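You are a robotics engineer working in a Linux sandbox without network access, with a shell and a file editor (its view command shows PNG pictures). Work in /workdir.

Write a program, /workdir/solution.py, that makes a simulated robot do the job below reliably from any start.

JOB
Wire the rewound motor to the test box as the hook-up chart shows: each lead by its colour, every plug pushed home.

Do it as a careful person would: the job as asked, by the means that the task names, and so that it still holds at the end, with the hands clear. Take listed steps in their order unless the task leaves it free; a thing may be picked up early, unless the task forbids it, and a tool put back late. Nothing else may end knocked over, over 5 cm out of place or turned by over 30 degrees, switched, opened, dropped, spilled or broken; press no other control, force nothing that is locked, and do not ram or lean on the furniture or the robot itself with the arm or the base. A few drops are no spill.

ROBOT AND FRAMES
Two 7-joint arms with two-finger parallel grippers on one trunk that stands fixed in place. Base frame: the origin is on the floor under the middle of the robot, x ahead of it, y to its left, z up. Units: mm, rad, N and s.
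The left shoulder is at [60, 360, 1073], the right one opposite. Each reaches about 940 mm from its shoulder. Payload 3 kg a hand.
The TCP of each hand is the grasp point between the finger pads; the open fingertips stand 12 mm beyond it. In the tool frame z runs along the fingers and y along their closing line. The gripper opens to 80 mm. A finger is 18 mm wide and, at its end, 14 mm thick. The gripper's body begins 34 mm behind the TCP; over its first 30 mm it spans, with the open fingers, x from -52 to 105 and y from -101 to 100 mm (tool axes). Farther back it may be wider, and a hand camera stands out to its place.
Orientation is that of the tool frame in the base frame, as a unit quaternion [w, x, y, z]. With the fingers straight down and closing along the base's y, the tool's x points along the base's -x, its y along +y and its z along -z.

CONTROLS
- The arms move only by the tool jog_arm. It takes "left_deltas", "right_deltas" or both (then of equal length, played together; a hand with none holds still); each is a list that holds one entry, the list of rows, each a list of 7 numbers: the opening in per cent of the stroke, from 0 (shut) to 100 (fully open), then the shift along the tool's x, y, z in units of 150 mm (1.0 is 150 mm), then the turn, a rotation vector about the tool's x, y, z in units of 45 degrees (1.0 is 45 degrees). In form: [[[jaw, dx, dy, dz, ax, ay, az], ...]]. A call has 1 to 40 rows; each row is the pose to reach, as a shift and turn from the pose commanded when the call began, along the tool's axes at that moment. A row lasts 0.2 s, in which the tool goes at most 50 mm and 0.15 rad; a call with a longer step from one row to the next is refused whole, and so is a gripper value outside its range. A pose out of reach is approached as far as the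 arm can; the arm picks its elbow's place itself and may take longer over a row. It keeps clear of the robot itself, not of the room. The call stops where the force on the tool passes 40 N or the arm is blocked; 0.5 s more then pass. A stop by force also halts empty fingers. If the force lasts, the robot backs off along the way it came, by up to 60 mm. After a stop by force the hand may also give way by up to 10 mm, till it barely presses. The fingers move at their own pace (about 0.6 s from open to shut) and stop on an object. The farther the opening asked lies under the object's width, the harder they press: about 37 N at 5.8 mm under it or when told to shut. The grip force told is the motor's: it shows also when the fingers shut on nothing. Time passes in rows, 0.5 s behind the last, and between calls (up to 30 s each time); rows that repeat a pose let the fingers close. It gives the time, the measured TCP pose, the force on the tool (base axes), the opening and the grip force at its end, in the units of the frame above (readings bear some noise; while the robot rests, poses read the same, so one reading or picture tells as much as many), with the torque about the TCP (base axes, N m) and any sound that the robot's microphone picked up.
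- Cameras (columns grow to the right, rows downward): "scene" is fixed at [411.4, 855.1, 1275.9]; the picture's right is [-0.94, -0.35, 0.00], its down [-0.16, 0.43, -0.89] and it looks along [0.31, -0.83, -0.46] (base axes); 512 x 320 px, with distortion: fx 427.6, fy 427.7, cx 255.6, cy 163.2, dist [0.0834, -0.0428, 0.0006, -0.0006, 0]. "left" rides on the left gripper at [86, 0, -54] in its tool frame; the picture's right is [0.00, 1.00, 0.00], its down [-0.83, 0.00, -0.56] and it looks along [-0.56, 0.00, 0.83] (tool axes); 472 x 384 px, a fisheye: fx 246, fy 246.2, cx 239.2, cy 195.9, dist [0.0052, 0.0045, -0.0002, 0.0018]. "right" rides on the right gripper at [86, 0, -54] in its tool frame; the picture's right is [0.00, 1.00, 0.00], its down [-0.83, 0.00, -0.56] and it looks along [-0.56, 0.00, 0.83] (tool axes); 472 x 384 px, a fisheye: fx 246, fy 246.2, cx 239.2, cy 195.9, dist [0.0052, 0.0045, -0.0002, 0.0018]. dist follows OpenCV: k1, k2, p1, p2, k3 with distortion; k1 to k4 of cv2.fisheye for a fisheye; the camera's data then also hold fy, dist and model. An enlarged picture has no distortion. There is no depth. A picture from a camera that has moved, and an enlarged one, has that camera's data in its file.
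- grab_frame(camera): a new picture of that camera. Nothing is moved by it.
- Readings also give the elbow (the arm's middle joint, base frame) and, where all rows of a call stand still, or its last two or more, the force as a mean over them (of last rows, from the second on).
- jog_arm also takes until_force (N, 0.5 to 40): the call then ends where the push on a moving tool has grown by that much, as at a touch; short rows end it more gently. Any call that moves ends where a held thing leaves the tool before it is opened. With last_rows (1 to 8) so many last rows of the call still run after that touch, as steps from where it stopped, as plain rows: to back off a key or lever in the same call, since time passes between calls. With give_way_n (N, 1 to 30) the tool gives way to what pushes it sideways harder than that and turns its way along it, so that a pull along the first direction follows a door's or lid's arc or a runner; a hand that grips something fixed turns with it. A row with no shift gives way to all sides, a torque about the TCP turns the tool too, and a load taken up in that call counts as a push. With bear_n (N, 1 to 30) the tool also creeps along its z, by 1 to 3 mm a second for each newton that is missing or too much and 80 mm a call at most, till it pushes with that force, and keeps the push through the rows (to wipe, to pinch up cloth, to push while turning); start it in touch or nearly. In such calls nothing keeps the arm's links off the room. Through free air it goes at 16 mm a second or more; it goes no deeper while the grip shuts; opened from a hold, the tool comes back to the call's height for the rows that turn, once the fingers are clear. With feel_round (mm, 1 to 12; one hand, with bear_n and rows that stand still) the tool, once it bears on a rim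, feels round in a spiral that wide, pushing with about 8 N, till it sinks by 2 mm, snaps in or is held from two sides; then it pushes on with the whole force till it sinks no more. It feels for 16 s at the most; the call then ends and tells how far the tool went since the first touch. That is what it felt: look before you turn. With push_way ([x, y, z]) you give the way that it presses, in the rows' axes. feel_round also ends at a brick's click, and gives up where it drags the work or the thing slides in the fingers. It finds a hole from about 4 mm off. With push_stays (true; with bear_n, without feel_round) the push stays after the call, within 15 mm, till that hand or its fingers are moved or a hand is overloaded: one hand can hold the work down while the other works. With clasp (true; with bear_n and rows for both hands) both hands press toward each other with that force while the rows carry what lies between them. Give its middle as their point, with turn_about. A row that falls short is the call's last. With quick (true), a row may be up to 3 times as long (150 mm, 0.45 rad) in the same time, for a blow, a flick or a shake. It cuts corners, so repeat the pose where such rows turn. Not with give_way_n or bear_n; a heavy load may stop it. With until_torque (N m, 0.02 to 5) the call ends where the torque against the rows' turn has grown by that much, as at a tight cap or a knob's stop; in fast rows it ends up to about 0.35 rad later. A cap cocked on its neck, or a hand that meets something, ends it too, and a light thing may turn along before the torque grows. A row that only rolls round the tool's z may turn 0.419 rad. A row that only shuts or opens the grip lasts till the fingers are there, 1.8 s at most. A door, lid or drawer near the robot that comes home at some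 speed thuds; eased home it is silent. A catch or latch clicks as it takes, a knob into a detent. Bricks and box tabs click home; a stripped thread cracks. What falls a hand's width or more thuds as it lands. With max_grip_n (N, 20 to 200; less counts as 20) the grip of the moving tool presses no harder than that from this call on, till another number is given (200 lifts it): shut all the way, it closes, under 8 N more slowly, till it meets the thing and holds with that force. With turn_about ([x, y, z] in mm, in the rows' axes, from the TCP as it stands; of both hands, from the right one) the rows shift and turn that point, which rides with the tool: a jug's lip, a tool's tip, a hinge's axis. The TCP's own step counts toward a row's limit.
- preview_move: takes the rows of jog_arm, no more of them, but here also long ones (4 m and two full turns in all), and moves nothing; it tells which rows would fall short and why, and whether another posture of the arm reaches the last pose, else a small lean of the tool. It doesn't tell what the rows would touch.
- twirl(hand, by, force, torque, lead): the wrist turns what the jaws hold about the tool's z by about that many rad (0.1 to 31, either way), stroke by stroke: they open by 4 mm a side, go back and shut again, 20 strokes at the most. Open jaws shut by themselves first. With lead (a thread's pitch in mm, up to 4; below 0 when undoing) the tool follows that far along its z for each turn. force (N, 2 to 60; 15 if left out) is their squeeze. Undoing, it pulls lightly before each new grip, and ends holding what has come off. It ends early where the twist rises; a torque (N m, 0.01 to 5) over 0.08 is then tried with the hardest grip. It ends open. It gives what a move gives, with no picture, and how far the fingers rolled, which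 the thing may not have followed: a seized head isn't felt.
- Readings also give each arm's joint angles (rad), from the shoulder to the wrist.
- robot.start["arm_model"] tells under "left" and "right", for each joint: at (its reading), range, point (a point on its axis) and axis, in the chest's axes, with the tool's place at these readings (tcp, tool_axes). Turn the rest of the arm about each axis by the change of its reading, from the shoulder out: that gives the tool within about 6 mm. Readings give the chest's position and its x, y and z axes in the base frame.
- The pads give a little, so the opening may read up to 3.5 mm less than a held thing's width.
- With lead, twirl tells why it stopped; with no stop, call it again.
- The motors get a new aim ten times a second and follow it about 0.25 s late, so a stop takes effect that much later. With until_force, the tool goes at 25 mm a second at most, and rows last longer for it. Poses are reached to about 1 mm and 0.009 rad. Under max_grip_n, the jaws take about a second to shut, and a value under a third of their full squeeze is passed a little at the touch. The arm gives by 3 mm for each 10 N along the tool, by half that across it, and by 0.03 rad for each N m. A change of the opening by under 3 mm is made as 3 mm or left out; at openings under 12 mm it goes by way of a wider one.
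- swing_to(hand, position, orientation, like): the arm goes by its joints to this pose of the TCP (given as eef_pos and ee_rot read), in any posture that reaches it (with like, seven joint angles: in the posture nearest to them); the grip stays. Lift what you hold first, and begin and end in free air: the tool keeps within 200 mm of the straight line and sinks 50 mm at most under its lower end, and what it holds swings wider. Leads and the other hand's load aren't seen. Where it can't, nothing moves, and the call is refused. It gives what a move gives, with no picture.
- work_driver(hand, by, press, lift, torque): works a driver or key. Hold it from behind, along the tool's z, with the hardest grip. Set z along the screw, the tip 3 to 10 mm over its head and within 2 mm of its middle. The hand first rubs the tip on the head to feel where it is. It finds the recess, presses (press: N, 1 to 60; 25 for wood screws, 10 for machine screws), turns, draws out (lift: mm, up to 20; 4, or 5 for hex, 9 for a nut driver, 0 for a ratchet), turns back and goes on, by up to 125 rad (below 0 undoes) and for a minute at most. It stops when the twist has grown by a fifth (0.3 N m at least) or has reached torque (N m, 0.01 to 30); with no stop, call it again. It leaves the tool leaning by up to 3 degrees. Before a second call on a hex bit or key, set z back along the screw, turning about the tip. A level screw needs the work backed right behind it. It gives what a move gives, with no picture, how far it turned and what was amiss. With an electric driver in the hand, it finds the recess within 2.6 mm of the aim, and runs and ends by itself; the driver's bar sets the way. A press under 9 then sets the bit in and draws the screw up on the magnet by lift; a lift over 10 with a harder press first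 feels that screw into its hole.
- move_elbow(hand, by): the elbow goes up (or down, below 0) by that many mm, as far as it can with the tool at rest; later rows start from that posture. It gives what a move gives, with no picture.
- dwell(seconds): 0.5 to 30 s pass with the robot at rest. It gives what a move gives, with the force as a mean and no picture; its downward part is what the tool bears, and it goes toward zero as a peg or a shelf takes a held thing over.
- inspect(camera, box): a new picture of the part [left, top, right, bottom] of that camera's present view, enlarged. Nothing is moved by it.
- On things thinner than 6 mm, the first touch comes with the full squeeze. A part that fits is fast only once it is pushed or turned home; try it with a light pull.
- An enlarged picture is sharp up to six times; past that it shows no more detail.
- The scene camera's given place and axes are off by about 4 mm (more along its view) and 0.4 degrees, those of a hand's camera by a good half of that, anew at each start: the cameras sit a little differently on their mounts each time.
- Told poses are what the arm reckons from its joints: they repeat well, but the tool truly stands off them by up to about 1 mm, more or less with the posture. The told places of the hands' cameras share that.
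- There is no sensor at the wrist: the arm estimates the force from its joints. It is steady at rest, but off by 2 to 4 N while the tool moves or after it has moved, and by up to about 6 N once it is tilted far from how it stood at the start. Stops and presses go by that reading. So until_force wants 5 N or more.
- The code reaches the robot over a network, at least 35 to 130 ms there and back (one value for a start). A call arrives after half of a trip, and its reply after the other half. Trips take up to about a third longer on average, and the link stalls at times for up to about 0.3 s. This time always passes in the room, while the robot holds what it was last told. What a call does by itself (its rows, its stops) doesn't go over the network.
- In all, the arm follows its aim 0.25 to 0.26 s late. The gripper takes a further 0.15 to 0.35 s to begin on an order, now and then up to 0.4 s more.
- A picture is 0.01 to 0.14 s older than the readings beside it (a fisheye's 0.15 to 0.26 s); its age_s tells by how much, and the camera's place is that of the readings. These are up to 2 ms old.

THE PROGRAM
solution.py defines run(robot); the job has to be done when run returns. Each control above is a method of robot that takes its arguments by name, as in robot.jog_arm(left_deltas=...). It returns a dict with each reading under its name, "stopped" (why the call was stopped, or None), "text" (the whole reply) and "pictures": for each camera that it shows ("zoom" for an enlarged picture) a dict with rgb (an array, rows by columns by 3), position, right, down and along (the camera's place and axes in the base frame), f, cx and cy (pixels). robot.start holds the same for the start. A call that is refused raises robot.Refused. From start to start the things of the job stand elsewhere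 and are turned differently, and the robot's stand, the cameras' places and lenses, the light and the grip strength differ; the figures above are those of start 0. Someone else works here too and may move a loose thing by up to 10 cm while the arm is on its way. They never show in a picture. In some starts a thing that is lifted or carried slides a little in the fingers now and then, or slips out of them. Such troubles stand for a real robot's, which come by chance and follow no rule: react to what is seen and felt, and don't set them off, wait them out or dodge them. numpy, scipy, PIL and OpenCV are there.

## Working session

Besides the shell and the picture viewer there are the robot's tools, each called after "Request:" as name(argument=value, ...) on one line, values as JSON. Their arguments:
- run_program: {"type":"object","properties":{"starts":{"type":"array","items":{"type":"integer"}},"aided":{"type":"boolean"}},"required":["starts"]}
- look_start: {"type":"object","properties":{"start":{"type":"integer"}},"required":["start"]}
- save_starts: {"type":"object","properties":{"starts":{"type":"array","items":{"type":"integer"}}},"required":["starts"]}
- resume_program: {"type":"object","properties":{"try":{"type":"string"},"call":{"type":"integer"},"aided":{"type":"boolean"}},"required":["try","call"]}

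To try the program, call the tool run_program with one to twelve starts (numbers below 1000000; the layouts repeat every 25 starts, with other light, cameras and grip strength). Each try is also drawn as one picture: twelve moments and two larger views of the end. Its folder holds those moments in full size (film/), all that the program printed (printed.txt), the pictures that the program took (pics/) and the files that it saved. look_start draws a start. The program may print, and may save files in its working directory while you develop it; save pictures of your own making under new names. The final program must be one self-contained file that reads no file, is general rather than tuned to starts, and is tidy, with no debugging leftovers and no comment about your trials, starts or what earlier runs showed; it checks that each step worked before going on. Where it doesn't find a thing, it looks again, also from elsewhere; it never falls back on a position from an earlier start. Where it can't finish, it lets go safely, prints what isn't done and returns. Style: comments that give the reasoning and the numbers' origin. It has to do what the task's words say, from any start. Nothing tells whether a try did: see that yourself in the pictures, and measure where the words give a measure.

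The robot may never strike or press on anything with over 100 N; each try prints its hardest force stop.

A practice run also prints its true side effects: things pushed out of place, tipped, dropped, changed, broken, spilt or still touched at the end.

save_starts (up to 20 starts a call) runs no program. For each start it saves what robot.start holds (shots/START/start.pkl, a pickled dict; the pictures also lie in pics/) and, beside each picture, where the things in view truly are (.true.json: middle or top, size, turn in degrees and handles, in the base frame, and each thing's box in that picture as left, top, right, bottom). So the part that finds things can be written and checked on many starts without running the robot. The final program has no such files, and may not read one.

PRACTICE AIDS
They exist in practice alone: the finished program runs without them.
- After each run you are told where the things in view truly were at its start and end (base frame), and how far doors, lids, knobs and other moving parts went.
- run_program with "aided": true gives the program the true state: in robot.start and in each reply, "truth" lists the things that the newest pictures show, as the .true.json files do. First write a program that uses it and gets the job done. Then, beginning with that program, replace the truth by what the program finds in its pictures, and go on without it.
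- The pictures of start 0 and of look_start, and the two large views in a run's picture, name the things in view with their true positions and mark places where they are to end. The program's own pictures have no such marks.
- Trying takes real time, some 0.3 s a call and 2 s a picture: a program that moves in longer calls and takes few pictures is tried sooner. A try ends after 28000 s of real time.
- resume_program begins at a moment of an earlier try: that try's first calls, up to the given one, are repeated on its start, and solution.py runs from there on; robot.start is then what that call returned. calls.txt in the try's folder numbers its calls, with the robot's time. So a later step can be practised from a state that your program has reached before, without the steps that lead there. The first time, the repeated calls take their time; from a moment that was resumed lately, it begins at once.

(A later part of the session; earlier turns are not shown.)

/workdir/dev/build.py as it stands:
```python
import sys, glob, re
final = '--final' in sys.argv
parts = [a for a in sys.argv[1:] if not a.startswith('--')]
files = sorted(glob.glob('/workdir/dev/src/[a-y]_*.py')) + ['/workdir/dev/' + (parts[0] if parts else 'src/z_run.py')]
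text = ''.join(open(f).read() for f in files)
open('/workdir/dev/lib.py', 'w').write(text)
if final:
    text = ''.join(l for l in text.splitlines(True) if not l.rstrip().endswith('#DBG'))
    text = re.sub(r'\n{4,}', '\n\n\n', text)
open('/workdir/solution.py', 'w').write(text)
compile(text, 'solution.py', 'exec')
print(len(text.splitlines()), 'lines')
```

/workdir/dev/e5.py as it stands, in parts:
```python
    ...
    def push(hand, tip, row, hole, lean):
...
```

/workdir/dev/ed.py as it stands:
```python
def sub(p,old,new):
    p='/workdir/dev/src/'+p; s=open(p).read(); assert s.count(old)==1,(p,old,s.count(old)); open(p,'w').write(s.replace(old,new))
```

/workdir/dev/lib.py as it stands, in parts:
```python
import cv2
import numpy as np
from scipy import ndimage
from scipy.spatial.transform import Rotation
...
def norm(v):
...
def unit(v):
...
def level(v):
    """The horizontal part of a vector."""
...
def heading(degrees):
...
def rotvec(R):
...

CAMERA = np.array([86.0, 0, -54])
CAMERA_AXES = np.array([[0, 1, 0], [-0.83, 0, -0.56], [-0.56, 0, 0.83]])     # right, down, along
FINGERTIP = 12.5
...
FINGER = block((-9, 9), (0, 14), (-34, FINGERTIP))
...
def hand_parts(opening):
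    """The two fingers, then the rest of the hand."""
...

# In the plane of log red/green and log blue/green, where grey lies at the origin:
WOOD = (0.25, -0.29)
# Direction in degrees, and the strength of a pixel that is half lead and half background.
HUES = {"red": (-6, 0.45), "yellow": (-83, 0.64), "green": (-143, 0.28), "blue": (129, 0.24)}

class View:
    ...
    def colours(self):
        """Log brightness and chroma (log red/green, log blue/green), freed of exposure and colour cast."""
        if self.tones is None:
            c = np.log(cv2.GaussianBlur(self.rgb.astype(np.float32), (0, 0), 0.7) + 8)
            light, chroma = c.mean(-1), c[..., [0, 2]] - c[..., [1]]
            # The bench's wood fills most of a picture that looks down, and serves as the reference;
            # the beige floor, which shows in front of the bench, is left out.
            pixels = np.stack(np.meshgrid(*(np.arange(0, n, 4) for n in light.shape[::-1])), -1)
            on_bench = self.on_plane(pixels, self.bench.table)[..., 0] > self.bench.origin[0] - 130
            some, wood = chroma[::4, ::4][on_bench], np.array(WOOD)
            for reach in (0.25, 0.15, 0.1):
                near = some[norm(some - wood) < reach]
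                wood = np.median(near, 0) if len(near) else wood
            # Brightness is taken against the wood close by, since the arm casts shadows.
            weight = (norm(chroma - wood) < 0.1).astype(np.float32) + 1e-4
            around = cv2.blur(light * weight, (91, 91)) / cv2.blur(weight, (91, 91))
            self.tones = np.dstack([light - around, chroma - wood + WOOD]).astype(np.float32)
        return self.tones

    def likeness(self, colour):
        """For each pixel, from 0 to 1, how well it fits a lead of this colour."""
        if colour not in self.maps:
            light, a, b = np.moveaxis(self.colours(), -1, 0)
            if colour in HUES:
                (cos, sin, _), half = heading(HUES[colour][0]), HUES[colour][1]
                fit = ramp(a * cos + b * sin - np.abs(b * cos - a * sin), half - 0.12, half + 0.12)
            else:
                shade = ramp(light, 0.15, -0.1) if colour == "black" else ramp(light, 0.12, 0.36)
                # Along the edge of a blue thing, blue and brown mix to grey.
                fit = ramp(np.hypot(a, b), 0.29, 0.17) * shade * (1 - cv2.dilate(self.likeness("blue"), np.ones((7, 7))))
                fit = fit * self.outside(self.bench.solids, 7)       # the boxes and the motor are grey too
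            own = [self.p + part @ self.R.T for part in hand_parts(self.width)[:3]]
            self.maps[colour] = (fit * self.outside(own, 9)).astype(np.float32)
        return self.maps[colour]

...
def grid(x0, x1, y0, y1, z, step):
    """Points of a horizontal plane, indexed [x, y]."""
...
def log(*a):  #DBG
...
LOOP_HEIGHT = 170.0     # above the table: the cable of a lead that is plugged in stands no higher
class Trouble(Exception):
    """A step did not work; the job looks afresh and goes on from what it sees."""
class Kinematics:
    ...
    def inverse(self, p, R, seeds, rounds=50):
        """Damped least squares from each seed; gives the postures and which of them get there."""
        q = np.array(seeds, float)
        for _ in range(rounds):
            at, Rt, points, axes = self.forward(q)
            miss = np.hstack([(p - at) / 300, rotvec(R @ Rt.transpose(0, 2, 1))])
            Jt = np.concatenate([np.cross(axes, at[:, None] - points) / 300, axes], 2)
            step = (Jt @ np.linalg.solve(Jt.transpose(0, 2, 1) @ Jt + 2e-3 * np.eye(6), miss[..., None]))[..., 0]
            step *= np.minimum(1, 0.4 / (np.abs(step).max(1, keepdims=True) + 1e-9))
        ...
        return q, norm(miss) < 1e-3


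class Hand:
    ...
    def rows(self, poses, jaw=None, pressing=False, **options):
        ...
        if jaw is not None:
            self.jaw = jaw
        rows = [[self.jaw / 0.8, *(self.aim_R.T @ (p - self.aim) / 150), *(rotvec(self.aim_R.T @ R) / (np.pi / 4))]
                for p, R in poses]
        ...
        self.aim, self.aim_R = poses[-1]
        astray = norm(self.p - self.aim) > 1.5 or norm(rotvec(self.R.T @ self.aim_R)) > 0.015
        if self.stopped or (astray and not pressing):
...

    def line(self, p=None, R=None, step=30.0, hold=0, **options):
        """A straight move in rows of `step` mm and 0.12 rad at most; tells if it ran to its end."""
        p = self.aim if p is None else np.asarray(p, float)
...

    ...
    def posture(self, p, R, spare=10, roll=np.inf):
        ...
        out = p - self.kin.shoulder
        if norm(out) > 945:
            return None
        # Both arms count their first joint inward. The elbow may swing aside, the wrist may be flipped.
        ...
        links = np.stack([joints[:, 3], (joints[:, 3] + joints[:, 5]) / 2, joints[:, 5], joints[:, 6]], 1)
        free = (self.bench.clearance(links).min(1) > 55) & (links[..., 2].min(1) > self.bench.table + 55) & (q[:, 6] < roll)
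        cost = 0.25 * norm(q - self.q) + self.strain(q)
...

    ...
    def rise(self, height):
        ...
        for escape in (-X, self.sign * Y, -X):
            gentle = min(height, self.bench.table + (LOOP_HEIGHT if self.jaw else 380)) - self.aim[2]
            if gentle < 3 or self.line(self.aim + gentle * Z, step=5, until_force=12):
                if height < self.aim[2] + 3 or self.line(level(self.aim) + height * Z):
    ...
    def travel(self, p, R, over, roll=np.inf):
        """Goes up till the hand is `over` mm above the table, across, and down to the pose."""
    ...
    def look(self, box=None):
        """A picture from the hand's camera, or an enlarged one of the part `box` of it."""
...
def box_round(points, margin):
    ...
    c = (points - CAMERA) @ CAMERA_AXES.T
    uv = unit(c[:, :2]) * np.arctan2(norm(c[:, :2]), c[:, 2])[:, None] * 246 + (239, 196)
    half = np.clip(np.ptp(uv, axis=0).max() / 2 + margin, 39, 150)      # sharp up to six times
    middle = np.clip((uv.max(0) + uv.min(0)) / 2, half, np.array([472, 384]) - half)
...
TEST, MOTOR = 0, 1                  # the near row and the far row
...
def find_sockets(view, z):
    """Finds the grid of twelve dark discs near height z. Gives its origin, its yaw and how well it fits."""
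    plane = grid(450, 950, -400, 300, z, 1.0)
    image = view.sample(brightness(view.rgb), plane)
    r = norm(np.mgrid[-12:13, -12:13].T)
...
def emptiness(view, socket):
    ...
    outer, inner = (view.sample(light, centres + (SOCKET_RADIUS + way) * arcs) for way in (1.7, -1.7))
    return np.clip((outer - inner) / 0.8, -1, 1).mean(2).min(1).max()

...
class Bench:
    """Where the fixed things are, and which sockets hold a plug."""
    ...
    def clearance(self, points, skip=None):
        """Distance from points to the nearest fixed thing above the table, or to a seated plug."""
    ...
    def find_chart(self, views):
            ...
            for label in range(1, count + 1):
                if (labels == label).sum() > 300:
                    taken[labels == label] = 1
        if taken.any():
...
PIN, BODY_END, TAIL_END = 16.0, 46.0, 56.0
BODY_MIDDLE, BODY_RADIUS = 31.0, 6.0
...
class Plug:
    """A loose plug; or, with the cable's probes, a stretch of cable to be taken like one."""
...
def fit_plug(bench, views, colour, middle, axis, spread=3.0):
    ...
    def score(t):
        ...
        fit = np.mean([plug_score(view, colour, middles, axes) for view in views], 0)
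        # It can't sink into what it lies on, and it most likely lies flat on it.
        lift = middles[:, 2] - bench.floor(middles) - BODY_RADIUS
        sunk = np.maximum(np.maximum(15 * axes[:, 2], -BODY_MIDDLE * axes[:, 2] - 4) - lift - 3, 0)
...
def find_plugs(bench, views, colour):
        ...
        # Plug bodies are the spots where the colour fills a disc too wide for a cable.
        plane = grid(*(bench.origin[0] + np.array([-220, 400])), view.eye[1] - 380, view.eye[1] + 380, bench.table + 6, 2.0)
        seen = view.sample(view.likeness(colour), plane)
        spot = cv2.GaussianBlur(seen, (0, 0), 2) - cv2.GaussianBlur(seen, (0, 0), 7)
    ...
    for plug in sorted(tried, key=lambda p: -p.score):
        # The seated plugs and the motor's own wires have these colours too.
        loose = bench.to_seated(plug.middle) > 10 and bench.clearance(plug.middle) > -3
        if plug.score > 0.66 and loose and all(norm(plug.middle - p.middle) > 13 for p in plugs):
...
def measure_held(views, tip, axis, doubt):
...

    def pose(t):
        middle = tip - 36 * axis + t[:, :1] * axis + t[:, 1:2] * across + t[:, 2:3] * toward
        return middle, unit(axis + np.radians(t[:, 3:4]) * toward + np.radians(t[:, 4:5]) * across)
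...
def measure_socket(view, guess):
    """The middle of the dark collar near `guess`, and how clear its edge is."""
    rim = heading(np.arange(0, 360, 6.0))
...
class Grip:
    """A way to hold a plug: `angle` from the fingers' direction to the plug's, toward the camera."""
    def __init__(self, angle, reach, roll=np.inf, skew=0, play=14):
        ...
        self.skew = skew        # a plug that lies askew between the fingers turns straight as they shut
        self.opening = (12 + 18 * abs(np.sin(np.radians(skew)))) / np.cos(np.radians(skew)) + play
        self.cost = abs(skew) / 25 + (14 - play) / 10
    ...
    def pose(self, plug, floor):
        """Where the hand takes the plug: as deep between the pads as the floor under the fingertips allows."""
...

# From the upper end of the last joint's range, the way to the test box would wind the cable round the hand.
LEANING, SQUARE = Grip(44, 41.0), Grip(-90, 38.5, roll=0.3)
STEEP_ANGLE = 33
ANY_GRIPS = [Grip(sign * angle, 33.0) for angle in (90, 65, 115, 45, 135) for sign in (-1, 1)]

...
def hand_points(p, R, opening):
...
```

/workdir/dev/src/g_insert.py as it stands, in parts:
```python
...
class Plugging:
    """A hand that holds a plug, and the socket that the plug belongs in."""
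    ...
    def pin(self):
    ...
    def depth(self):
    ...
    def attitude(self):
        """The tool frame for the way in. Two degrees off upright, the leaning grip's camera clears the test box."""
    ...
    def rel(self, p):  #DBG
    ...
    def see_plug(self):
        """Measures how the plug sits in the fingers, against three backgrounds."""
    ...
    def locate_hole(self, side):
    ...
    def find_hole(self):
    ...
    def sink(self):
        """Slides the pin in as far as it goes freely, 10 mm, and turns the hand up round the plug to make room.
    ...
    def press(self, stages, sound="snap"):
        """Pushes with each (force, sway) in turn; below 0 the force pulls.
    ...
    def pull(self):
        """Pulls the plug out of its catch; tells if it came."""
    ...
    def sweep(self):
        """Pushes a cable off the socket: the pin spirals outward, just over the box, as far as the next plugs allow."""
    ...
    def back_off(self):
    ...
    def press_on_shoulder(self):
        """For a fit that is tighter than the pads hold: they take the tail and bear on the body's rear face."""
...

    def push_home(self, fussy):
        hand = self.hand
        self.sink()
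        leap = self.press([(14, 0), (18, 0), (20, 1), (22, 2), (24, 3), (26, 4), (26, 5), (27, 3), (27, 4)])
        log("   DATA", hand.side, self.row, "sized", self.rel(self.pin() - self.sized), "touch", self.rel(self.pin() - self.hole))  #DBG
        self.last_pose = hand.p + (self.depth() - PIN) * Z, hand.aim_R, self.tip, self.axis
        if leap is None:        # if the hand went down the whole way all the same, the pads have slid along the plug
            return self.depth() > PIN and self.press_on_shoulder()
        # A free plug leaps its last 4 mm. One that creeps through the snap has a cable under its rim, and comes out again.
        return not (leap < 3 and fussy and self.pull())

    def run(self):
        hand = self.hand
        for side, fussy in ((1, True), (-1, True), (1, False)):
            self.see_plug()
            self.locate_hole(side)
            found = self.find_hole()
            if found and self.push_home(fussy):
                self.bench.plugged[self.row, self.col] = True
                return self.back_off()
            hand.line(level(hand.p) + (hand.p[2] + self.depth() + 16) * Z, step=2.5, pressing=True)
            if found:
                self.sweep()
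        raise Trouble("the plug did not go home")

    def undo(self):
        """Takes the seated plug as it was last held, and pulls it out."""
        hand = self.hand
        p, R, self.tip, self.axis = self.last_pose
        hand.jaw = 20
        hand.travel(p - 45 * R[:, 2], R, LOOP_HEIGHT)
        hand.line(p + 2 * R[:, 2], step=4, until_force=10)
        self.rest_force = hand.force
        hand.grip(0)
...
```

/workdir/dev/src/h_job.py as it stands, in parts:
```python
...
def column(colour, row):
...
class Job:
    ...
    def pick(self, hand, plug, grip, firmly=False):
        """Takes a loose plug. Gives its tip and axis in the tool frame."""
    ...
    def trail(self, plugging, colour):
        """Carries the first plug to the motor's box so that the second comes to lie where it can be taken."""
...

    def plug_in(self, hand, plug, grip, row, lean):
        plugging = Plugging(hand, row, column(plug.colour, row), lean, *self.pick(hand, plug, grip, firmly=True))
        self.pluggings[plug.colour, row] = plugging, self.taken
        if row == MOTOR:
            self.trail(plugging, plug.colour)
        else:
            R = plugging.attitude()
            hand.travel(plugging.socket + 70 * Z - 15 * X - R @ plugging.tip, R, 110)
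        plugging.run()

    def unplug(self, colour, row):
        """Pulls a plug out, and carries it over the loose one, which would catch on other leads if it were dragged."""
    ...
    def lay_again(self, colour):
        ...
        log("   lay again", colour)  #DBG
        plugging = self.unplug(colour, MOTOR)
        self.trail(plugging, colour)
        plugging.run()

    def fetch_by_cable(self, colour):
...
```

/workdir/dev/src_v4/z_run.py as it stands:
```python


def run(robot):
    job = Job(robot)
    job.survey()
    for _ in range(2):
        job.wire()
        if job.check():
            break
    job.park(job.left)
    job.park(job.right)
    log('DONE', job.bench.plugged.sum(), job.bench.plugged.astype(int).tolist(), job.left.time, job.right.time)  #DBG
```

```bash
cd /workdir/dev && python3 build.py && ls /workdir/runs | tail -20 && ls /workdir/runs/035*/ /workdir/runs/035*/film | head -80; cat sh.py; cat /workdir/runs/035*/printed.txt | cut -c1-170 | head -120
```

```text
1528 lines
027_start28
028_start50
028_start53
029_start3
029_start8
030_start26
030_start27
030_start29
030_start33
031_start26
032_start25
032_start30
032_start31
032_start32
032_start34
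032_start35
032_start36
033_start36
034_start36
035_start36
/workdir/runs/035_start36/:
calls.txt
film
film.png
pics
printed.txt
solution.py
v001.pkl
v002.pkl
v003.pkl
v004.pkl
v005.pkl
v006.pkl
v007.pkl
v008.pkl
v009.pkl
v010.pkl
v011.pkl
v012.pkl
v013.pkl
v014.pkl
v015.pkl
v016.pkl

/workdir/runs/035_start36/film:
00_0s.png
01_29s.png
02_46s.png
03_80s.png
04_98s.png
05_124s.png
06_148s.png
07_186s.png
08_225s.png
09_279s.png
10_329s.png
11_401s.png
from dv import *
import sys
ims=[]; run=None
for a in sys.argv[3:]:
    if '_' in a: run=a; continue
    n=int(a); im=top(V(run,n).rgb); cv2.putText(im,str(n),(8,34),0,1.1,(255,0,255),2); ims.append(im)
sheet(ims,int(sys.argv[1]),float(sys.argv[2]))
   picture 1 right t 232.0
   picture 2 right t 233.9
   picture 3 right t 235.7
   held [-8.09 -1.88  5.77 -2.8   0.18 -0.  ] q 4.8 tip [17.84 -1.75 28.03]
   picture 4 right t 238.3
   socket [ 2.61 -1.53  4.91] clear 0.54
   stopped right [ 806.9 -128.2  796.6] stopped in row 12 (right hand): the force on the tool changed by as much as was asked; the commanded pose now lies on the row's li
   picture 5 right t 242.3
   held [ 0.02 -0.21  0.2   0.01 -0.09 -0.  ] q 5.07 tip [18.01 -2.01 27.9 ]
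   hole touch [-0.98  0.   -0.31] tip moved [ 0.21  0.26 -0.01] tilt [ 0.04  0.   -1.  ] reach 37.6
   poke 0 0 [-0.34 -0.01 -4.01] [0.13 0.38 5.1 ]
   steepen 5.99
   press 14 0 [-1.83 -0.15 -9.76] [-6.8  -0.06 10.  ] 11.5
   press 18 0 [ -1.34  -0.14 -10.84] [-6.88 -0.88 16.  ] 11.5
   press 20 1 [ -1.42  -0.19 -11.83] [-5.48 -0.84 17.8 ] 11.5
   press 22 2 [ -0.52  -0.13 -13.22] [-3.85 -1.62 20.  ] 11.5
   press 24 3 [ -0.17  -0.04 -14.02] [-1.57 -1.78 23.6 ] 11.5
    heard: snap
   press 26 4 [ -0.22   0.07 -14.81] [-0.24 -1.29 23.1 ] 11.5
   press 26 5 [ -0.6    0.07 -16.3 ] [-3.67  0.11 23.4 ] 11.5
   press 27 3 [ -0.22  -0.05 -16.5 ] [-3.81  1.22 25.1 ] 11.5
   DATA right 1 sized [ -1.2   -0.05 -16.81] touch [ -0.22  -0.05 -16.5 ]
   press -12 0 [  0.56  -0.39 -15.53] [-6.14 -0.61 -5.7 ] 11.5
    heard: pop
   press -17 1 [ 0.39  0.02 -5.05] [0.96 0.94 0.1 ] 11.5
   picture 6 right t 295.7
   picture 7 right t 297.4
   picture 8 right t 300.0
   held [-2.85  0.19 -1.15 -0.29  0.06  0.  ] q 5.02 tip [12.56 -1.86 28.44]
   picture 9 right t 302.5
   socket [ 2.16 -1.72  5.28] clear 0.65
   stopped right [ 803.5 -119.8  795.2] stopped in row 12 (right hand): the force on the tool changed by as much as was asked; the commanded pose now lies on the row's li
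   picture 10 right t 306.3
   held [ 0.62 -0.26  0.04  0.    0.01  0.  ] q 4.66 tip [12.94 -2.11 28.93]
   hole touch [-1.23  0.01 -0.5 ] tip moved [ 0.07  0.26 -0.62] tilt [ 0.03 -0.   -1.  ] reach 36.2
   poke 0 0 [ 0.15 -0.12 -4.35] [-0.9  -1.38  3.9 ]
   steepen 0
   press 14 0 [-0.08 -0.03 -9.82] [-0.68  1.4   8.1 ] 11.5
   press 18 0 [ -0.12   0.05 -11.39] [-0.92 -0.21 14.  ] 11.5
   press 20 1 [  0.13   0.14 -13.16] [-1.85  1.39 17.2 ] 11.5
   press 22 2 [  0.16   0.11 -13.55] [ 1.33  0.17 20.5 ] 11.5
   press 24 3 [  0.12  -0.01 -14.42] [-0.84  0.93 24.6 ] 11.5
    heard: snap
   press 26 4 [  0.1    0.06 -14.83] [-0.9   1.37 22.  ] 11.5
   DATA right 1 sized [ -1.13   0.07 -15.32] touch [  0.1    0.06 -14.83]
   press -12 0 [  0.28   0.09 -13.74] [-3.66 -2.   -3.2 ] 11.5
    heard: pop
   press -17 1 [-1.86 -0.59 -1.63] [-0.11  1.2   1.  ] 11.5
   picture 11 right t 349.9
   picture 12 right t 351.4
   picture 13 right t 353.2
   held [-0.62  0.45 -1.45  0.42 -0.24  0.  ] q 5.15 tip [11.71 -1.85 28.94]
   picture 14 right t 355.8
   socket [ 1.94 -2.01  5.67] clear 0.64
   stopped right [ 806.7 -127.4  794.9] stopped in row 11 (right hand): the force on the tool changed by as much as was asked; the commanded pose now lies on the row's li
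   picture 15 right t 359.4
   held [ 0.31 -0.59 -0.01  0.06  0.07  0.  ] q 5.1 tip [11.9  -2.4  29.18]
   hole touch [-2.38  0.01 -1.05] tip moved [ 0.05  0.55 -0.31] tilt [ 0.04 -0.   -1.  ] reach 35.9
   poke 0 0 [-0.63  0.38 -3.66] [-2.01  0.91  4.4 ]
   steepen 0
   press 14 0 [-0.74  0.77 -8.24] [ 0.79  0.15 10.7 ] 11.5
   press 18 0 [-0.43  0.47 -8.81] [ 0.96  0.94 15.3 ] 11.5
   press 20 1 [ -0.3    0.56 -10.69] [ 1.23 -0.11 17.8 ] 11.5
   press 22 2 [ -0.12   0.57 -11.37] [ 2.55 -0.57 21.  ] 11.5
   press 24 3 [  0.36   0.33 -12.99] [ 2.31  2.37 19.5 ] 11.5
   press 26 4 [  0.45   0.69 -14.27] [ 1.01  2.29 24.4 ] 11.5
    heard: snap
   press 26 5 [  0.43   0.34 -15.47] [ 1.45  1.72 23.3 ] 11.5
   press 27 3 [  0.59   0.39 -15.56] [ 4.8   1.93 27.4 ] 11.5
   DATA right 1 sized [ -1.79   0.4  -16.61] touch [  0.59   0.39 -15.56]
   stopped right [ 805.6 -122.8  778.6] stopped in row 3 (right hand): the force on the tool changed by as much as was asked; the commanded pose now lies on the row's lin
   picture 16 right t 400.8
```

```bash
cd /workdir/dev && python3 sh.py 4 0.55 035_start36 1 4 6 9 11 14 15 16
```

```text
(no output)
```

View /workdir/dev/m1.png

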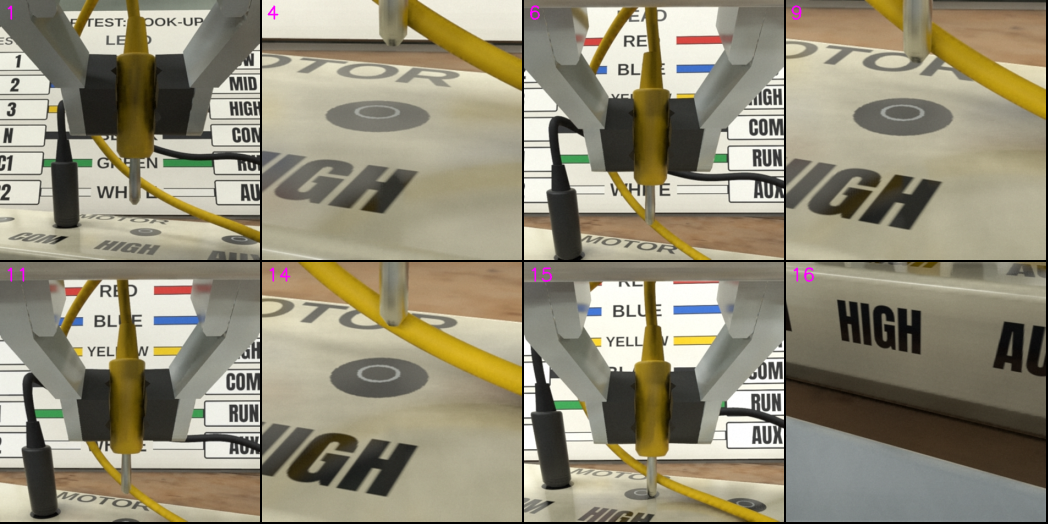

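```bash
cd /workdir/dev && cp -r src src_v5 && cat > p1.py <<'E'
from ed import sub
sub('g_insert.py', '''    def push_home(self, fussy):
        hand = self.hand
        self.sink()
        leap = self.press([(14, 0), (18, 0), (20, 1), (22, 2), (24, 3), (26, 4), (26, 5), (27, 3), (27, 4)])
        log("   DATA", hand.side, self.row, "sized", self.rel(self.pin() - self.sized), "touch", self.rel(self.pin() - self.hole))  #DBG
        self.last_pose = hand.p + (self.depth() - PIN) * Z, hand.aim_R, self.tip, self.axis
        if leap is None:        # if the hand went down the whole way all the same, the pads have slid along the plug
            return self.depth() > PIN and self.press_on_shoulder()
        # A free plug leaps its last 4 mm. One that creeps through the snap has a cable under its rim, and comes out again.
        return not (leap < 3 and fussy and self.pull())

    def run(self):
        hand = self.hand
        for side, fussy in ((1, True), (-1, True), (1, False)):
            self.see_plug()
            self.locate_hole(side)
            found = self.find_hole()
            if found and self.push_home(fussy):
                self.bench.plugged[self.row, self.col] = True
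                return self.back_off()
            hand.line(level(hand.p) + (hand.p[2] + self.depth() + 16) * Z, step=2.5, pressing=True)
            if found:
                self.sweep()
        raise Trouble("the plug did not go home")
''', '''    def push_home(self, fussy):
        hand = self.hand
        self.sink()
        leap = self.press([(14, 0), (18, 0), (20, 1), (22, 2), (24, 3), (26, 4), (26, 5), (27, 3), (27, 4)])
        log("   DATA", hand.side, self.row, "sized", self.rel(self.pin() - self.sized), "touch", self.rel(self.pin() - self.hole), "leap", leap)  #DBG
        self.last_pose = hand.p + (self.depth() - PIN) * Z, hand.aim_R, self.tip, self.axis
        if leap is None:        # if the hand went down the whole way all the same, the pads have slid along the plug
            return self.depth() > PIN and self.press_on_shoulder()
        # A free plug leaps its last 4 mm. One that creeps through the snap has a cable under its rim, and comes out again.
        return not (leap < 3 and fussy and self.pull())

    def lift_out(self):
        hand = self.hand
        hand.line(level(hand.p) + (hand.p[2] + self.depth() + 16) * Z, step=2.5, pressing=True)

    def run(self, fussy):
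        """From near the socket into it. Tells if the plug is home; if not, it is still in the fingers."""
        for side in (1, -1, 1):
            self.see_plug()
            self.locate_hole(side)
            if self.find_hole():
                break
            self.lift_out()
        else:
            raise Trouble("the pin did not find the hole")
        if not self.push_home(fussy):
            self.lift_out()
            self.sweep()
            return False
        self.bench.plugged[self.row, self.col] = True
        self.back_off()
        return True
''')
sub('h_job.py', '''    def plug_in(self, hand, plug, grip, row, lean):
        plugging = Plugging(hand, row, column(plug.colour, row), lean, *self.pick(hand, plug, grip, firmly=True))
        self.pluggings[plug.colour, row] = plugging, self.taken
        if row == MOTOR:
            self.trail(plugging, plug.colour)
        else:
            R = plugging.attitude()
            hand.travel(plugging.socket + 70 * Z - 15 * X - R @ plugging.tip, R, 110)
        plugging.run()
''', '''    def seat(self, plugging, colour):
        """Carries a held plug to its socket and pushes it home. Carried anew, it frees a loop of its own cable from under it."""
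        for fussy in (True, True, False):
            if plugging.row == MOTOR:
                self.trail(plugging, colour)
            else:
                R = plugging.attitude()
                plugging.hand.travel(plugging.socket + 70 * Z - 15 * X - R @ plugging.tip, R, 110)
            if plugging.run(fussy):
                return
        raise Trouble("the plug did not go home")

    def plug_in(self, hand, plug, grip, row, lean):
        plugging = Plugging(hand, row, column(plug.colour, row), lean, *self.pick(hand, plug, grip, firmly=True))
        self.pluggings[plug.colour, row] = plugging, self.taken
        self.seat(plugging, plug.colour)
''')
sub('h_job.py', '''        plugging = self.unplug(colour, MOTOR)
        self.trail(plugging, colour)
        plugging.run()
''', '''        self.seat(self.unplug(colour, MOTOR), colour)
''')
E
python3 p1.py && cat > e10.py <<'E'


def run(robot):
    job = Job(robot)
    h = job.right; h.jaw = 0
    job.bench = job.left.bench = h.bench = Bench(np.array([697.292163468017, -104.9241433635726, 759.0]), -0.05298569363305743); h.bench.plugged[1, 2] = True
    h.bench.leads = {"black": np.zeros(h.bench.chart.shape, bool)}
    h.bench.leads["black"][0, 0] = True
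    pl = Plugging(h, MOTOR, 3, unit(level(-h.R[:, 2])), np.array([20.56, 0, 36.68]), unit(np.array([0.69, 0, 0.72])))
    if not pl.run(True):
        job.seat(pl, "yellow")
    h.look((150, 60, 330, 240))
E
python3 build.py e10.py; grep -n "trailed\|rest " /workdir/runs/032_start36/printed.txt | head; sed -n 100,130p /workdir/runs/032_start36/calls.txt | cut -c1-140
```

```text
1534 lines
30:   rest <black [ 741.9 -301.9  725. ] yaw -128 dip -0 s 1.00> way -108.0 low 14.0
31:   trailed [ 1.26 -0.56 -1.62] [ 0.4   0.92  0.02  1.69  0.33 -0.2  -0.27]
78:   rest <yellow [ 772.7 -349.6  725. ] yaw -120 dip -0 s 1.00> way -100.0 low 14.0
79:   trailed [-0.7   0.42 -0.93] [ 0.25  0.89  0.14  1.75  0.38 -0.24 -0.44]
194:   rest <red [749.4 110.7 725. ] yaw 132 dip -0 s 1.00> way 112.0 low 14.0
195:   trailed [ 0.46 -0.4   1.  ] [ 0.73  1.06 -0.26  1.43  0.08 -0.04  0.27]
228:   rest <white [ 749.3 -320.8  725. ] yaw -132 dip -0 s 1.00> way -112.0 low 14.0
229:   trailed [-0.67  1.38  0.77] [ 0.08  0.88  0.31  1.78  0.52 -0.28 -0.7 ]
263:   rest <green [776.1 140.5 725. ] yaw 124 dip -0 s 1.00> way 104.0 low 14.0
264:   trailed [-0.04 -0.08 -0.59] [ 0.65  1.01 -0.2   1.53  0.16 -0.11  0.11]
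100 173.3 s jog_arm
101 175.2 s swing_to
102 177.1 s swing_to
103 179.0 s jog_arm
104 179.1 s inspect
105 180.6 s jog_arm
106 180.7 s inspect
107 183.4 s swing_to
108 186.0 s swing_to
109 187.6 s swing_to
110 189.8 s swing_to
111 191.3 s jog_arm
112 191.4 s inspect
113 192.6 s jog_arm
114 192.6 s inspect
115 193.6 s jog_arm
116 195.1 s jog_arm
117 196.7 s jog_arm
118 205.3 s jog_arm
119 212.4 s jog_arm
120 213.7 s jog_arm
121 216.4 s swing_to
122 218.4 s swing_to
123 220.4 s swing_to
124 225.4 s jog_arm
125 228.9 s jog_arm
126 232.0 s jog_arm
127 232.1 s inspect
128 233.0 s jog_arm
129 233.8 s jog_arm
130 233.8 s inspect
```

Request:
resume_program(try="032_start36", call=126)

```text
start 36: the program ran to its end; ended at 290 s after 36 calls; force stops 0; side effects: none; picture: runs/036_start36/film.png
truly, at the start (base frame, mm): red test lead middle [658.0, 232.0, 723.0]; red plug middle [616.0, 132.0, 726.0], turned -8.0 degrees; red plug middle [658.0, 131.0, 726.0], turned 145.0 degrees; blue test lead middle [608.0, -467.0, 723.0]; blue plug middle [616.0, -362.0, 726.0], turned 152.0 degrees; blue plug middle [658.0, -375.0, 726.0], turned 96.0 degrees; yellow test lead middle [735.0, 208.0, 722.0]; yellow plug middle [709.0, 106.0, 726.0], turned 4.0 degrees; yellow plug middle [753.0, 104.0, 726.0], turned 168.0 degrees; black test lead middle [731.0, -425.0, 723.0]; black plug middle [719.0, -321.0, 726.0], turned 164.0 degrees; black plug middle [763.0, -325.0, 726.0], turned 3.0 degrees; green test lead middle [752.0, 281.0, 724.0]; green plug middle [741.0, 174.0, 726.0], turned 2.0 degrees; green plug middle [790.0, 183.0, 726.0], turned 10.0 degrees; white test lead middle [875.0, -412.0, 723.0]
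truly, at the end (base frame, mm): red test lead middle [649.0, 234.0, 722.0]; red plug middle [616.0, 131.0, 726.0], turned -7.0 degrees; red plug middle [657.0, 132.0, 726.0], turned 13.0 degrees; blue test lead middle [608.0, -467.0, 723.0]; blue plug middle [616.0, -362.0, 726.0], turned 152.0 degrees; blue plug middle [658.0, -375.0, 726.0], turned 96.0 degrees; yellow test lead middle [782.0, -154.0, 773.0]; yellow plug middle [812.0, -120.0, 772.0], turned -61.0 degrees; yellow plug middle [703.0, -295.0, 728.0], turned -36.0 degrees; black test lead middle [836.0, -179.0, 770.0]; black plug middle [812.0, -80.0, 772.0], turned 27.0 degrees; black plug middle [744.0, -302.0, 726.0], turned 129.0 degrees; green test lead middle [720.0, 286.0, 724.0]; green plug middle [637.0, 197.0, 727.0], turned -26.0 degrees; green plug middle [788.0, 182.0, 726.0], turned 24.0 degrees; white test lead middle [875.0, -412.0, 723.0]
   picture 1 right t 232.0
   picture 2 right t 233.8
   picture 3 right t 235.5
   held [-8.26 -1.76  5.82 -1.87  0.09 -0.  ] q 5.04 tip [18.19 -1.67 27.49]
   picture 4 right t 239.4
   socket [ 2.73 -1.85  4.94] clear 0.48
   picture 5 right t 241.5
   socket [ 2.61 -1.58  5.11] clear 0.6
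   stopped right [ 806.7 -128.   796.7] stopped in row 14 (right hand): the force on the tool changed by as much as was asked; the commanded pose now lies on the row's line, as far along as the tool got [1.3 2.  0.4]
   picture 6 right t 245.8
   held [ 0.63 -0.46  0.59 -0.04 -0.14 -0.  ] q 4.99 tip [19.04 -2.21 27.57]
   hole touch [-2.24 -0.29 -0.8 ] tip moved [ 0.6   0.54 -0.6 ] tilt [ 0.03  0.   -1.  ] reach 37.7
    miss [-0.54  0.47 -0.25] [ 3.41 -0.55  9.  ]
    miss [-1.84  0.39 -0.05] [ 4.04 -0.25  9.5 ]
    miss [ 0.17  0.04 -0.65] [ 3.9  -1.57  7.  ]
    miss [-1.17  0.79 -0.25] [ 3.51 -0.27  7.3 ]
    miss [ 0.1  -0.46 -0.35] [ 3.38 -0.02  7.  ]
    miss [-1.25 -0.35 -0.05] [ 2.45 -1.17  7.8 ]
    miss [ 0.06  1.26 -0.55] [ 4.14 -0.28  7.4 ]
    miss [-2.9   0.07 -0.05] [ 5.21 -0.86  8.2 ]
   poke 2.3 0 [ 1.63  0.48 -4.56] [ 0.21 -0.6   1.3 ]
   steepen 6.87
   press 14 0 [  0.04   0.3  -10.32] [-4.26 -1.59  7.9 ] 11.5
   press 18 0 [  0.09   0.26 -11.8 ] [-4.74 -1.74 16.3 ] 11.5
    heard: snap
   press 20 1 [  1.66   0.26 -15.99] [-0.63 -1.79 14.  ] 11.5
   press 22 2 [  1.74   0.17 -16.  ] [-0.77 -2.8  21.2 ] 11.5
   DATA right 1 sized [ -0.5   -0.11 -16.79] touch [  1.74   0.17 -16.  ] leap 5.68
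   picture 7 right t 289.5
```

```bash
cd /workdir/dev && cat > e10.py <<'E'


def run(robot):
    job = Job(robot)
    h = job.right; h.jaw = 0
    job.bench = job.left.bench = h.bench = Bench(np.array([697.292163468017, -104.9241433635726, 759.0]), -0.05298569363305743); h.bench.plugged[1, 2] = True
    h.bench.leads = {"black": np.zeros(h.bench.chart.shape, bool)}
    h.bench.leads["black"][0, 0] = True
    pl = Plugging(h, MOTOR, 3, unit(level(-h.R[:, 2])), np.array([18.56, -1.7, 28.68]), unit(np.array([0.69, 0, 0.72])))
    job.lanes.append(("yellow", heading(-100.0)))
    job.seat(pl, "yellow")
    h.look((150, 60, 330, 240))
E
python3 build.py e10.py
```

```text
1534 lines
```

Request:
resume_program(try="032_start36", call=126)

```text
start 36: the program ran to its end; ended at 307 s after 37 calls; force stops 0; side effects: none; picture: runs/037_start36/film.png
truly, at the start (base frame, mm): red test lead middle [658.0, 232.0, 723.0]; red plug middle [616.0, 132.0, 726.0], turned -8.0 degrees; red plug middle [658.0, 131.0, 726.0], turned 145.0 degrees; blue test lead middle [608.0, -467.0, 723.0]; blue plug middle [616.0, -362.0, 726.0], turned 152.0 degrees; blue plug middle [658.0, -375.0, 726.0], turned 96.0 degrees; yellow test lead middle [735.0, 208.0, 722.0]; yellow plug middle [709.0, 106.0, 726.0], turned 4.0 degrees; yellow plug middle [753.0, 104.0, 726.0], turned 168.0 degrees; black test lead middle [731.0, -425.0, 723.0]; black plug middle [719.0, -321.0, 726.0], turned 164.0 degrees; black plug middle [763.0, -325.0, 726.0], turned 3.0 degrees; green test lead middle [752.0, 281.0, 724.0]; green plug middle [741.0, 174.0, 726.0], turned 2.0 degrees; green plug middle [790.0, 183.0, 726.0], turned 10.0 degrees; white test lead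 middle [875.0, -412.0, 723.0]
truly, at the end (base frame, mm): red test lead middle [649.0, 234.0, 722.0]; red plug middle [616.0, 131.0, 726.0], turned -7.0 degrees; red plug middle [657.0, 132.0, 726.0], turned 13.0 degrees; blue test lead middle [608.0, -467.0, 723.0]; blue plug middle [616.0, -362.0, 726.0], turned 148.0 degrees; blue plug middle [658.0, -375.0, 726.0], turned 98.0 degrees; yellow test lead middle [765.0, -150.0, 757.0]; yellow plug middle [812.0, -120.0, 772.0], turned -60.0 degrees; yellow plug middle [704.0, -299.0, 726.0], turned -25.0 degrees; black test lead middle [836.0, -181.0, 771.0]; black plug middle [812.0, -80.0, 773.0], turned 27.0 degrees; black plug middle [744.0, -302.0, 726.0], turned 129.0 degrees; green test lead middle [720.0, 286.0, 724.0]; green plug middle [637.0, 197.0, 727.0], turned -26.0 degrees; green plug middle [788.0, 182.0, 726.0], turned 24.0 degrees; white test lead middle [875.0, -412.0, 723.0]
   rest <yellow [ 726.9 -336.4  725. ] yaw -132 dip -0 s 1.00> way -112.0 low 14.0
   trailed [ 1.16 -0.74  0.15] [ 0.26  0.92  0.15  1.71  0.46 -0.24 -0.52]
   picture 1 right t 259.3
   picture 2 right t 261.1
   picture 3 right t 263.8
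   held [-0.67 -0.46  1.68 -0.47  0.22 -0.  ] q 5.29 tip [19.1  -2.   27.24]
   picture 4 right t 266.4
   socket [ 2.59 -1.38  4.64] clear 0.45
   picture 5 right t 269.3
   socket [ 2.72 -1.19  4.83] clear 0.58
   stopped right [ 806.5 -127.7  796.3] stopped in row 14 (right hand): the force on the tool changed by as much as was asked; the commanded pose now lies on the row's line, as far along as the tool got [0.9 1.7 1.1]
   picture 6 right t 273.7
   held [-0.11  0.06  0.31 -0.03 -0.14 -0.  ] q 5.72 tip [19.24 -2.03 26.96]
   hole touch [-1.39 -0.18 -0.46] tip moved [0.29 0.03 0.12] tilt [ 0.03  0.   -1.  ] reach 37.3
    miss [-0.65  0.29 -0.18] [ 3.49 -1.22  8.  ]
    miss [-1.07  0.35 -0.09] [ 5.42 -1.15 11.4 ]
   poke 1.15 0 [ 1.72 -0.16 -4.21] [ 1.56 -1.29  4.2 ]
   steepen 8.27
   press 14 0 [-0.71  0.01 -9.52] [-5.43 -1.28 10.2 ] 11.5
   press 18 0 [ -0.35  -0.22 -10.9 ] [-4.03 -1.24 15.6 ] 11.5
   press 20 1 [  0.22  -0.49 -13.62] [-1.94 -1.02 15.4 ] 11.5
    heard: snap
   press 22 2 [  0.66  -0.2  -15.6 ] [-5.28  0.04 18.5 ] 11.5
   press 24 3 [  0.61  -0.23 -15.59] [-5.54 -0.4  24.6 ] 11.5
   DATA right 1 sized [ -0.77  -0.41 -16.05] touch [  0.61  -0.23 -15.59] leap 4.7
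   picture 7 right t 307.2
```

```bash
cd /workdir/dev && python3 build.py && python3 sh.py 4 0.55 036_start36 1 4 5 6 037_start36 1 4 5 6
```

```text
1541 lines
```

View /workdir/dev/m1.png

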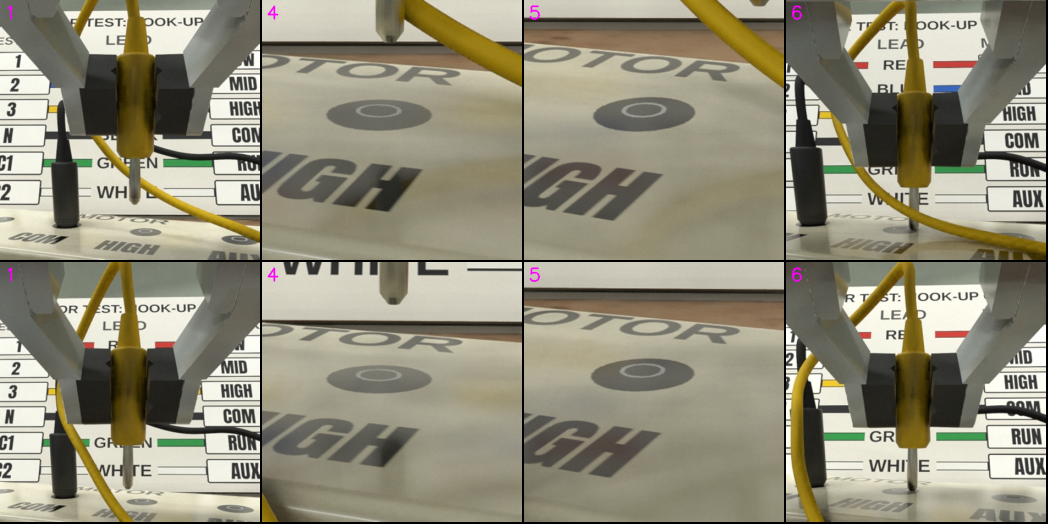

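```bash
cd /workdir/dev && python3 build.py --final && awk '{ if (length($0) > 128) print FILENAME": "FNR": "length($0) }' /workdir/solution.py | wc -l; awk '{ if (length($0) > 128) print FNR": "$0 }' /workdir/solution.py; python3 -m pyflakes /workdir/solution.py 2>&1 | head; cat ed.py; python3 build.py; nproc
```

```text
1489 lines
14
664:     points = grid(*(bench.origin[0] + np.array([-150, 330])), views[0].eye[1] - 330, views[0].eye[1] + 330, 0, 2.0).reshape(-1, 3)
934:             hand.rows([(level(hand.aim) + (spot[2] + 4) * Z, R)] + [(spot + h * Z, R) for h in (4, 3, 2, 1, 0, -1, -2.5, -4, -5.5)], pressing=True)
956:         steps = [(turn(self.side, -part * angle), down) for part, down in ((0.05, 1.5), (0.1, 3), (0.2, 4.5), (0.45, 4.5), (0.7, 4.5), (1, 4.5))]
1171:         spots = [bench.origin + (x, y, -BOX_HEIGHT) for x, y in ((60, 260), (60, -260), (30, 0), (180, 30), (60, 520), (60, -520))]
1178:                 found = [plug for plug in find(bench, views, colour) if self.within_reach_of_cable(colour, plug.middle)] if views else []
1185:         return all(norm(point - self.bench.socket(row, column(colour, row))) < 340 for row in (TEST, MOTOR) if self.seated(colour, row))
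1210:             seen = [np.min([view.sample(view.likeness(colour), points) for view in views], 0) * (colour != plug.colour or off > 12)
1250:         worth -= 1.2 * np.abs(angles - liked) + sum(40 * (norm(ways - way) < 0.15) for lead, way in self.lanes if lead == colour)
1347:         """Carries a held plug to its socket and pushes it home. Carried anew, it frees a loop of its own cable from under it."""
1380:         choice = stretches and self.choose_grip(self.hands, stretches, [g for a in (90, 65, 45) for g in Grip(a, BODY_MIDDLE).variants(30)[1::2]], views, 0.5)
1387:         """One step with a lead. Tells if it is done: at both ends, or without `finish` at the motor's with the other at hand."""
1406:         choice = self.choose_grip(self.hands, [plug for plug in plugs if missed[plug] < 3], [g for grip in ANY_GRIPS for g in grip.variants(45)], views, 0.35)
1419:             if any(self.reaches(h, place, wanted) is not None for h in able) and self.reaches(hand, place, straight) is not None:
1455:         bare = np.array([[max(emptiness(view, bench.socket(row, col)) for view in views) for col in range(6)] for row in (TEST, MOTOR)])
python3.13: No module named pyflakes
def sub(p,old,new):
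    p='/workdir/dev/src/'+p; s=open(p).read(); assert s.count(old)==1,(p,old,s.count(old)); open(p,'w').write(s.replace(old,new))
1541 lines
2
```

```bash
cd /workdir/dev && cat > p2.py <<'E'
from ed import sub
# ---------------- a_geo
sub('a_geo.py', '''import cv2
import numpy as np
''', '''"""Wires the motor's terminal box to the test box with six coloured leads, as the hook-up chart shows.

The hand cameras find the twelve sockets and the loose plugs. Of each lead, one plug is taken off the table,
carried so that the other comes to lie in the open, and pushed into the motor's box; then the other goes
into the test box. A plug counts as home once it is heard to snap, and the sockets are looked over at the end.
Whenever a step fails, what is held is put down, and the work goes on from a fresh look.

Units are mm, N and degrees (rad for joints and rotation vectors), in the base frame unless told otherwise.
The sizes of the boxes, the motor and the plugs are as measured in pictures; where they are is found each time.
"""
import cv2
import numpy as np
''')
sub('a_geo.py', '''CAMERA = np.array([86.0, 0, -54])
''', '''# From the robot's description; the boxes round the hand's parts are sized from pictures of it.
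CAMERA = np.array([86.0, 0, -54])
''')
sub('a_geo.py', '''# In the plane of log red/green and log blue/green, where grey lies at the origin:
WOOD = (0.25, -0.29)
# Direction in degrees, and the strength of a pixel that is half lead and half background.
''', '''# Colours as read from pictures, in the plane of log red/green and log blue/green, where grey lies at the origin.
WOOD = (0.25, -0.29)
# A lead's direction in that plane, and the strength of a pixel that is half lead and half background.
''')
sub('a_geo.py', '''            c = np.log(cv2.GaussianBlur(self.rgb.astype(np.float32), (0, 0), 0.7) + 8)
''', '''            c = np.log(cv2.GaussianBlur(self.rgb.astype(np.float32), (0, 0), 0.7) + 8)      # 8 tames the grain in the dark
''')
sub('a_geo.py', '''            else:
                shade = ramp''', '''            else:       # black and white are greys, darker and lighter than the wood
                shade = ramp''')
# ---------------- b_arm
sub('b_arm.py', '''            miss = np.hstack([(p - at) / 300, rotvec(R @ Rt.transpose(0, 2, 1))])
''', '''            miss = np.hstack([(p - at) / 300, rotvec(R @ Rt.transpose(0, 2, 1))])       # 300 mm weigh as much as 1 rad
''')
sub('b_arm.py', '''        rows = [[self.jaw / 0.8,''', '''        # A row's units: per cent of the 80 mm stroke, 150 mm, 45 degrees.
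        rows = [[self.jaw / 0.8,''')
sub('b_arm.py', '''        astray = norm(self.p - self.aim) > 1.5''', '''        # Poses are reached to 1 mm and 0.009 rad; an arm that is farther off has fallen short, or is yielding to a push.
        astray = norm(self.p - self.aim) > 1.5''')
sub('b_arm.py', '''        """A straight move in rows of `step` mm and 0.12 rad at most; tells if it ran to its end."""''',
 '''        """A straight move in rows of `step` mm and 0.12 rad at most (50 and 0.15 are allowed); tells if it ran to its end."""''')
sub('b_arm.py', '''        if norm(out) > 945:
''', '''        if norm(out) > 945:         # the arm reaches about 940 mm
''')
sub('b_arm.py', '''        free = (self.bench.clearance(links)''', '''        # 55 mm is the forearm's half thickness, and a little more.
        free = (self.bench.clearance(links)''')
sub('b_arm.py', '''            gentle = min(height, self.bench.table + (LOOP_HEIGHT if self.jaw else 380)) - self.aim[2]
''', '''            # From 380 mm up, a held lead hangs clear of the table and the boxes.
            gentle = min(height, self.bench.table + (LOOP_HEIGHT if self.jaw else 380)) - self.aim[2]
''')
sub('b_arm.py', '''    uv = unit(c[:, :2]) * np.arctan2(norm(c[:, :2]), c[:, 2])[:, None] * 246 + (239, 196)
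''', '''    uv = unit(c[:, :2]) * np.arctan2(norm(c[:, :2]), c[:, 2])[:, None] * 246 + (239, 196)       # the lens, roughly
''')
# ---------------- c_bench
sub('c_bench.py', '''    plane = grid(450, 950, -400, 300, z, 1.0)
''', '''    plane = grid(450, 950, -400, 300, z, 1.0)       # all of the bench where both arms could work
''')
sub('c_bench.py', '''    return np.clip((outer - inner) / 0.8, -1, 1)''', '''    # The collar is less than half as bright as the box's top, which makes a step of 0.8.
    return np.clip((outer - inner) / 0.8, -1, 1)''')
sub('c_bench.py', '''                if (labels == label).sum() > 300:
''', '''                if (labels == label).sum() > 300:       # cells of 4 mm: more than 70 mm square
''')
# ---------------- d_plugs
sub('d_plugs.py', '''        # It can't sink into what it lies on, and it most likely lies flat on it.
''', '''        # It can't sink into what it lies on, and it most likely lies flat on it. The weights
        # are small beside a score near 1, so they decide only what the pictures leave open.
''')
sub('d_plugs.py', '''        # The seated plugs and the motor's own wires have these colours too.
''', '''        # The seated plugs and the motor's own wires have these colours too. A loop of cable fills half the probes at best.
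''')
sub('d_plugs.py', '''    points = grid(*(bench.origin[0] + np.array([-150, 330])), views[0].eye[1] - 330, views[0].eye[1] + 330, 0, 2.0).reshape(-1, 3)
''', '''    x, y = bench.origin[0], views[0].eye[1]
    points = grid(x - 150, x + 330, y - 330, y + 330, 0, 2.0).reshape(-1, 3)
''')
sub('d_plugs.py', '''        plane = grid(*(bench.origin[0] + np.array([-220, 400])), view.eye[1] - 380, view.eye[1] + 380, bench.table + 6, 2.0)
''', '''        x, y = bench.origin[0], view.eye[1]
        plane = grid(x - 220, x + 400, y - 380, y + 380, bench.table + BODY_RADIUS, 2.0)
''')
# ---------------- e_fine
sub('e_fine.py', '''    def pose(t):
''', '''    def pose(t):        # it tilts about the middle of the pads' hold, 36 mm behind its tip
''')
sub('e_fine.py', '''    """The middle of the dark collar near `guess`, and how clear its edge is."""''',
 '''    """The middle of the dark collar near `guess`, and how clear its edge is: over 0.5 if nothing hides it."""''')
# ---------------- f_grips
sub('f_grips.py', '''        self.opening = (12 + 18''', '''        # The body is 12 mm thick and a finger 18 mm wide; `play` is the room left beside them.
        self.opening = (12 + 18''')
sub('f_grips.py', '''# From the upper end of the last joint's range, the way to the test box would wind the cable round the hand.
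LEANING, SQUARE = Grip(44, 41.0), Grip(-90, 38.5, roll=0.3)
STEEP_ANGLE = 33
ANY_GRIPS = ''', '''# For the motor's box the hand leans toward the robot, or its wrist would meet the chart. The plug lies
# on the table, so the lean is the least that keeps the camera off the table as it is picked up.
LEANING = Grip(44, 41.0)
STEEP_ANGLE = 33        # the lean at which the camera clears the test box when the plug is home
# For the test box the hand lies level. From the upper end of the last joint's range,
# the way there would wind the cable round the hand.
SQUARE = Grip(-90, 38.5, roll=0.3)
# For a plug that is only to be laid elsewhere.
ANY_GRIPS = ''')
E
python3 p2.py; grep -n "STEEP_ANGLE" src/*.py; python3 - <<'E'
import sys; sys.path.insert(0,'/workdir/dev')
import subprocess; subprocess.run(['python3','build.py'],cwd='/workdir/dev')
from lib import *
# check the claim about the leaning grip
for a in (30,35,38,40,42,44,46,50):
    g=Grip(a,41.0); pl=Plug('red',np.array([0,0,726.]),X)
    p,R=g.pose(pl,720.); P=hand_points(p,R,26); n=2*len(FINGER)
    parts=[ (p+q@R.T)[:,2].min()-720 for q in hand_parts(26)]
    print(a,p,np.round(parts,1), R[:,0].round(2), R[:,2].round(2))
E
```

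```text
src/f_grips.py:38:STEEP_ANGLE = 33        # the lean at which the camera clears the test box when the plug is home
src/g_insert.py:127:            angle = max(np.degrees(np.arccos(-hand.aim_R[2, 2])) - STEEP_ANGLE, 0)
1566 lines
30 [-10.     0.   735.04] [  1.    1.   13.9  22.6  36.7  -8.   80.  111.3] [0.5  0.   0.87] [ 0.87  0.   -0.5 ]
35 [-10.     0.   735.54] [  1.    1.   17.8  29.4  47.7  -1.8  84.9 112.7] [0.57 0.   0.82] [ 0.82  0.   -0.57]
38 [-10.     0.   735.79] [  1.    1.   20.2  33.4  54.1   1.9  87.4 113.1] [0.62 0.   0.79] [ 0.79  0.   -0.62]
40 [-10.     0.   735.93] [  1.    1.   21.7  36.   58.3   4.4  89.  113.2] [0.64 0.   0.77] [ 0.77  0.   -0.64]
42 [-10.     0.   736.05] [  1.    1.   23.2  38.6  62.5   6.9  90.5 113.2] [0.67 0.   0.74] [ 0.74  0.   -0.67]
44 [-10.     0.   736.16] [  1.    1.   24.7  41.1  66.5   9.3  91.9 113. ] [0.69 0.   0.72] [ 0.72  0.   -0.69]
46 [-10.     0.   736.24] [  1.    1.   26.1  43.6  70.5  11.8  93.2 112.7] [0.72 0.   0.69] [ 0.69  0.   -0.72]
50 [-10.     0.   736.36] [  1.    1.   28.9  48.4  78.2  16.6  95.4 111.8] [0.77 0.   0.64] [ 0.64  0.   -0.77]
```

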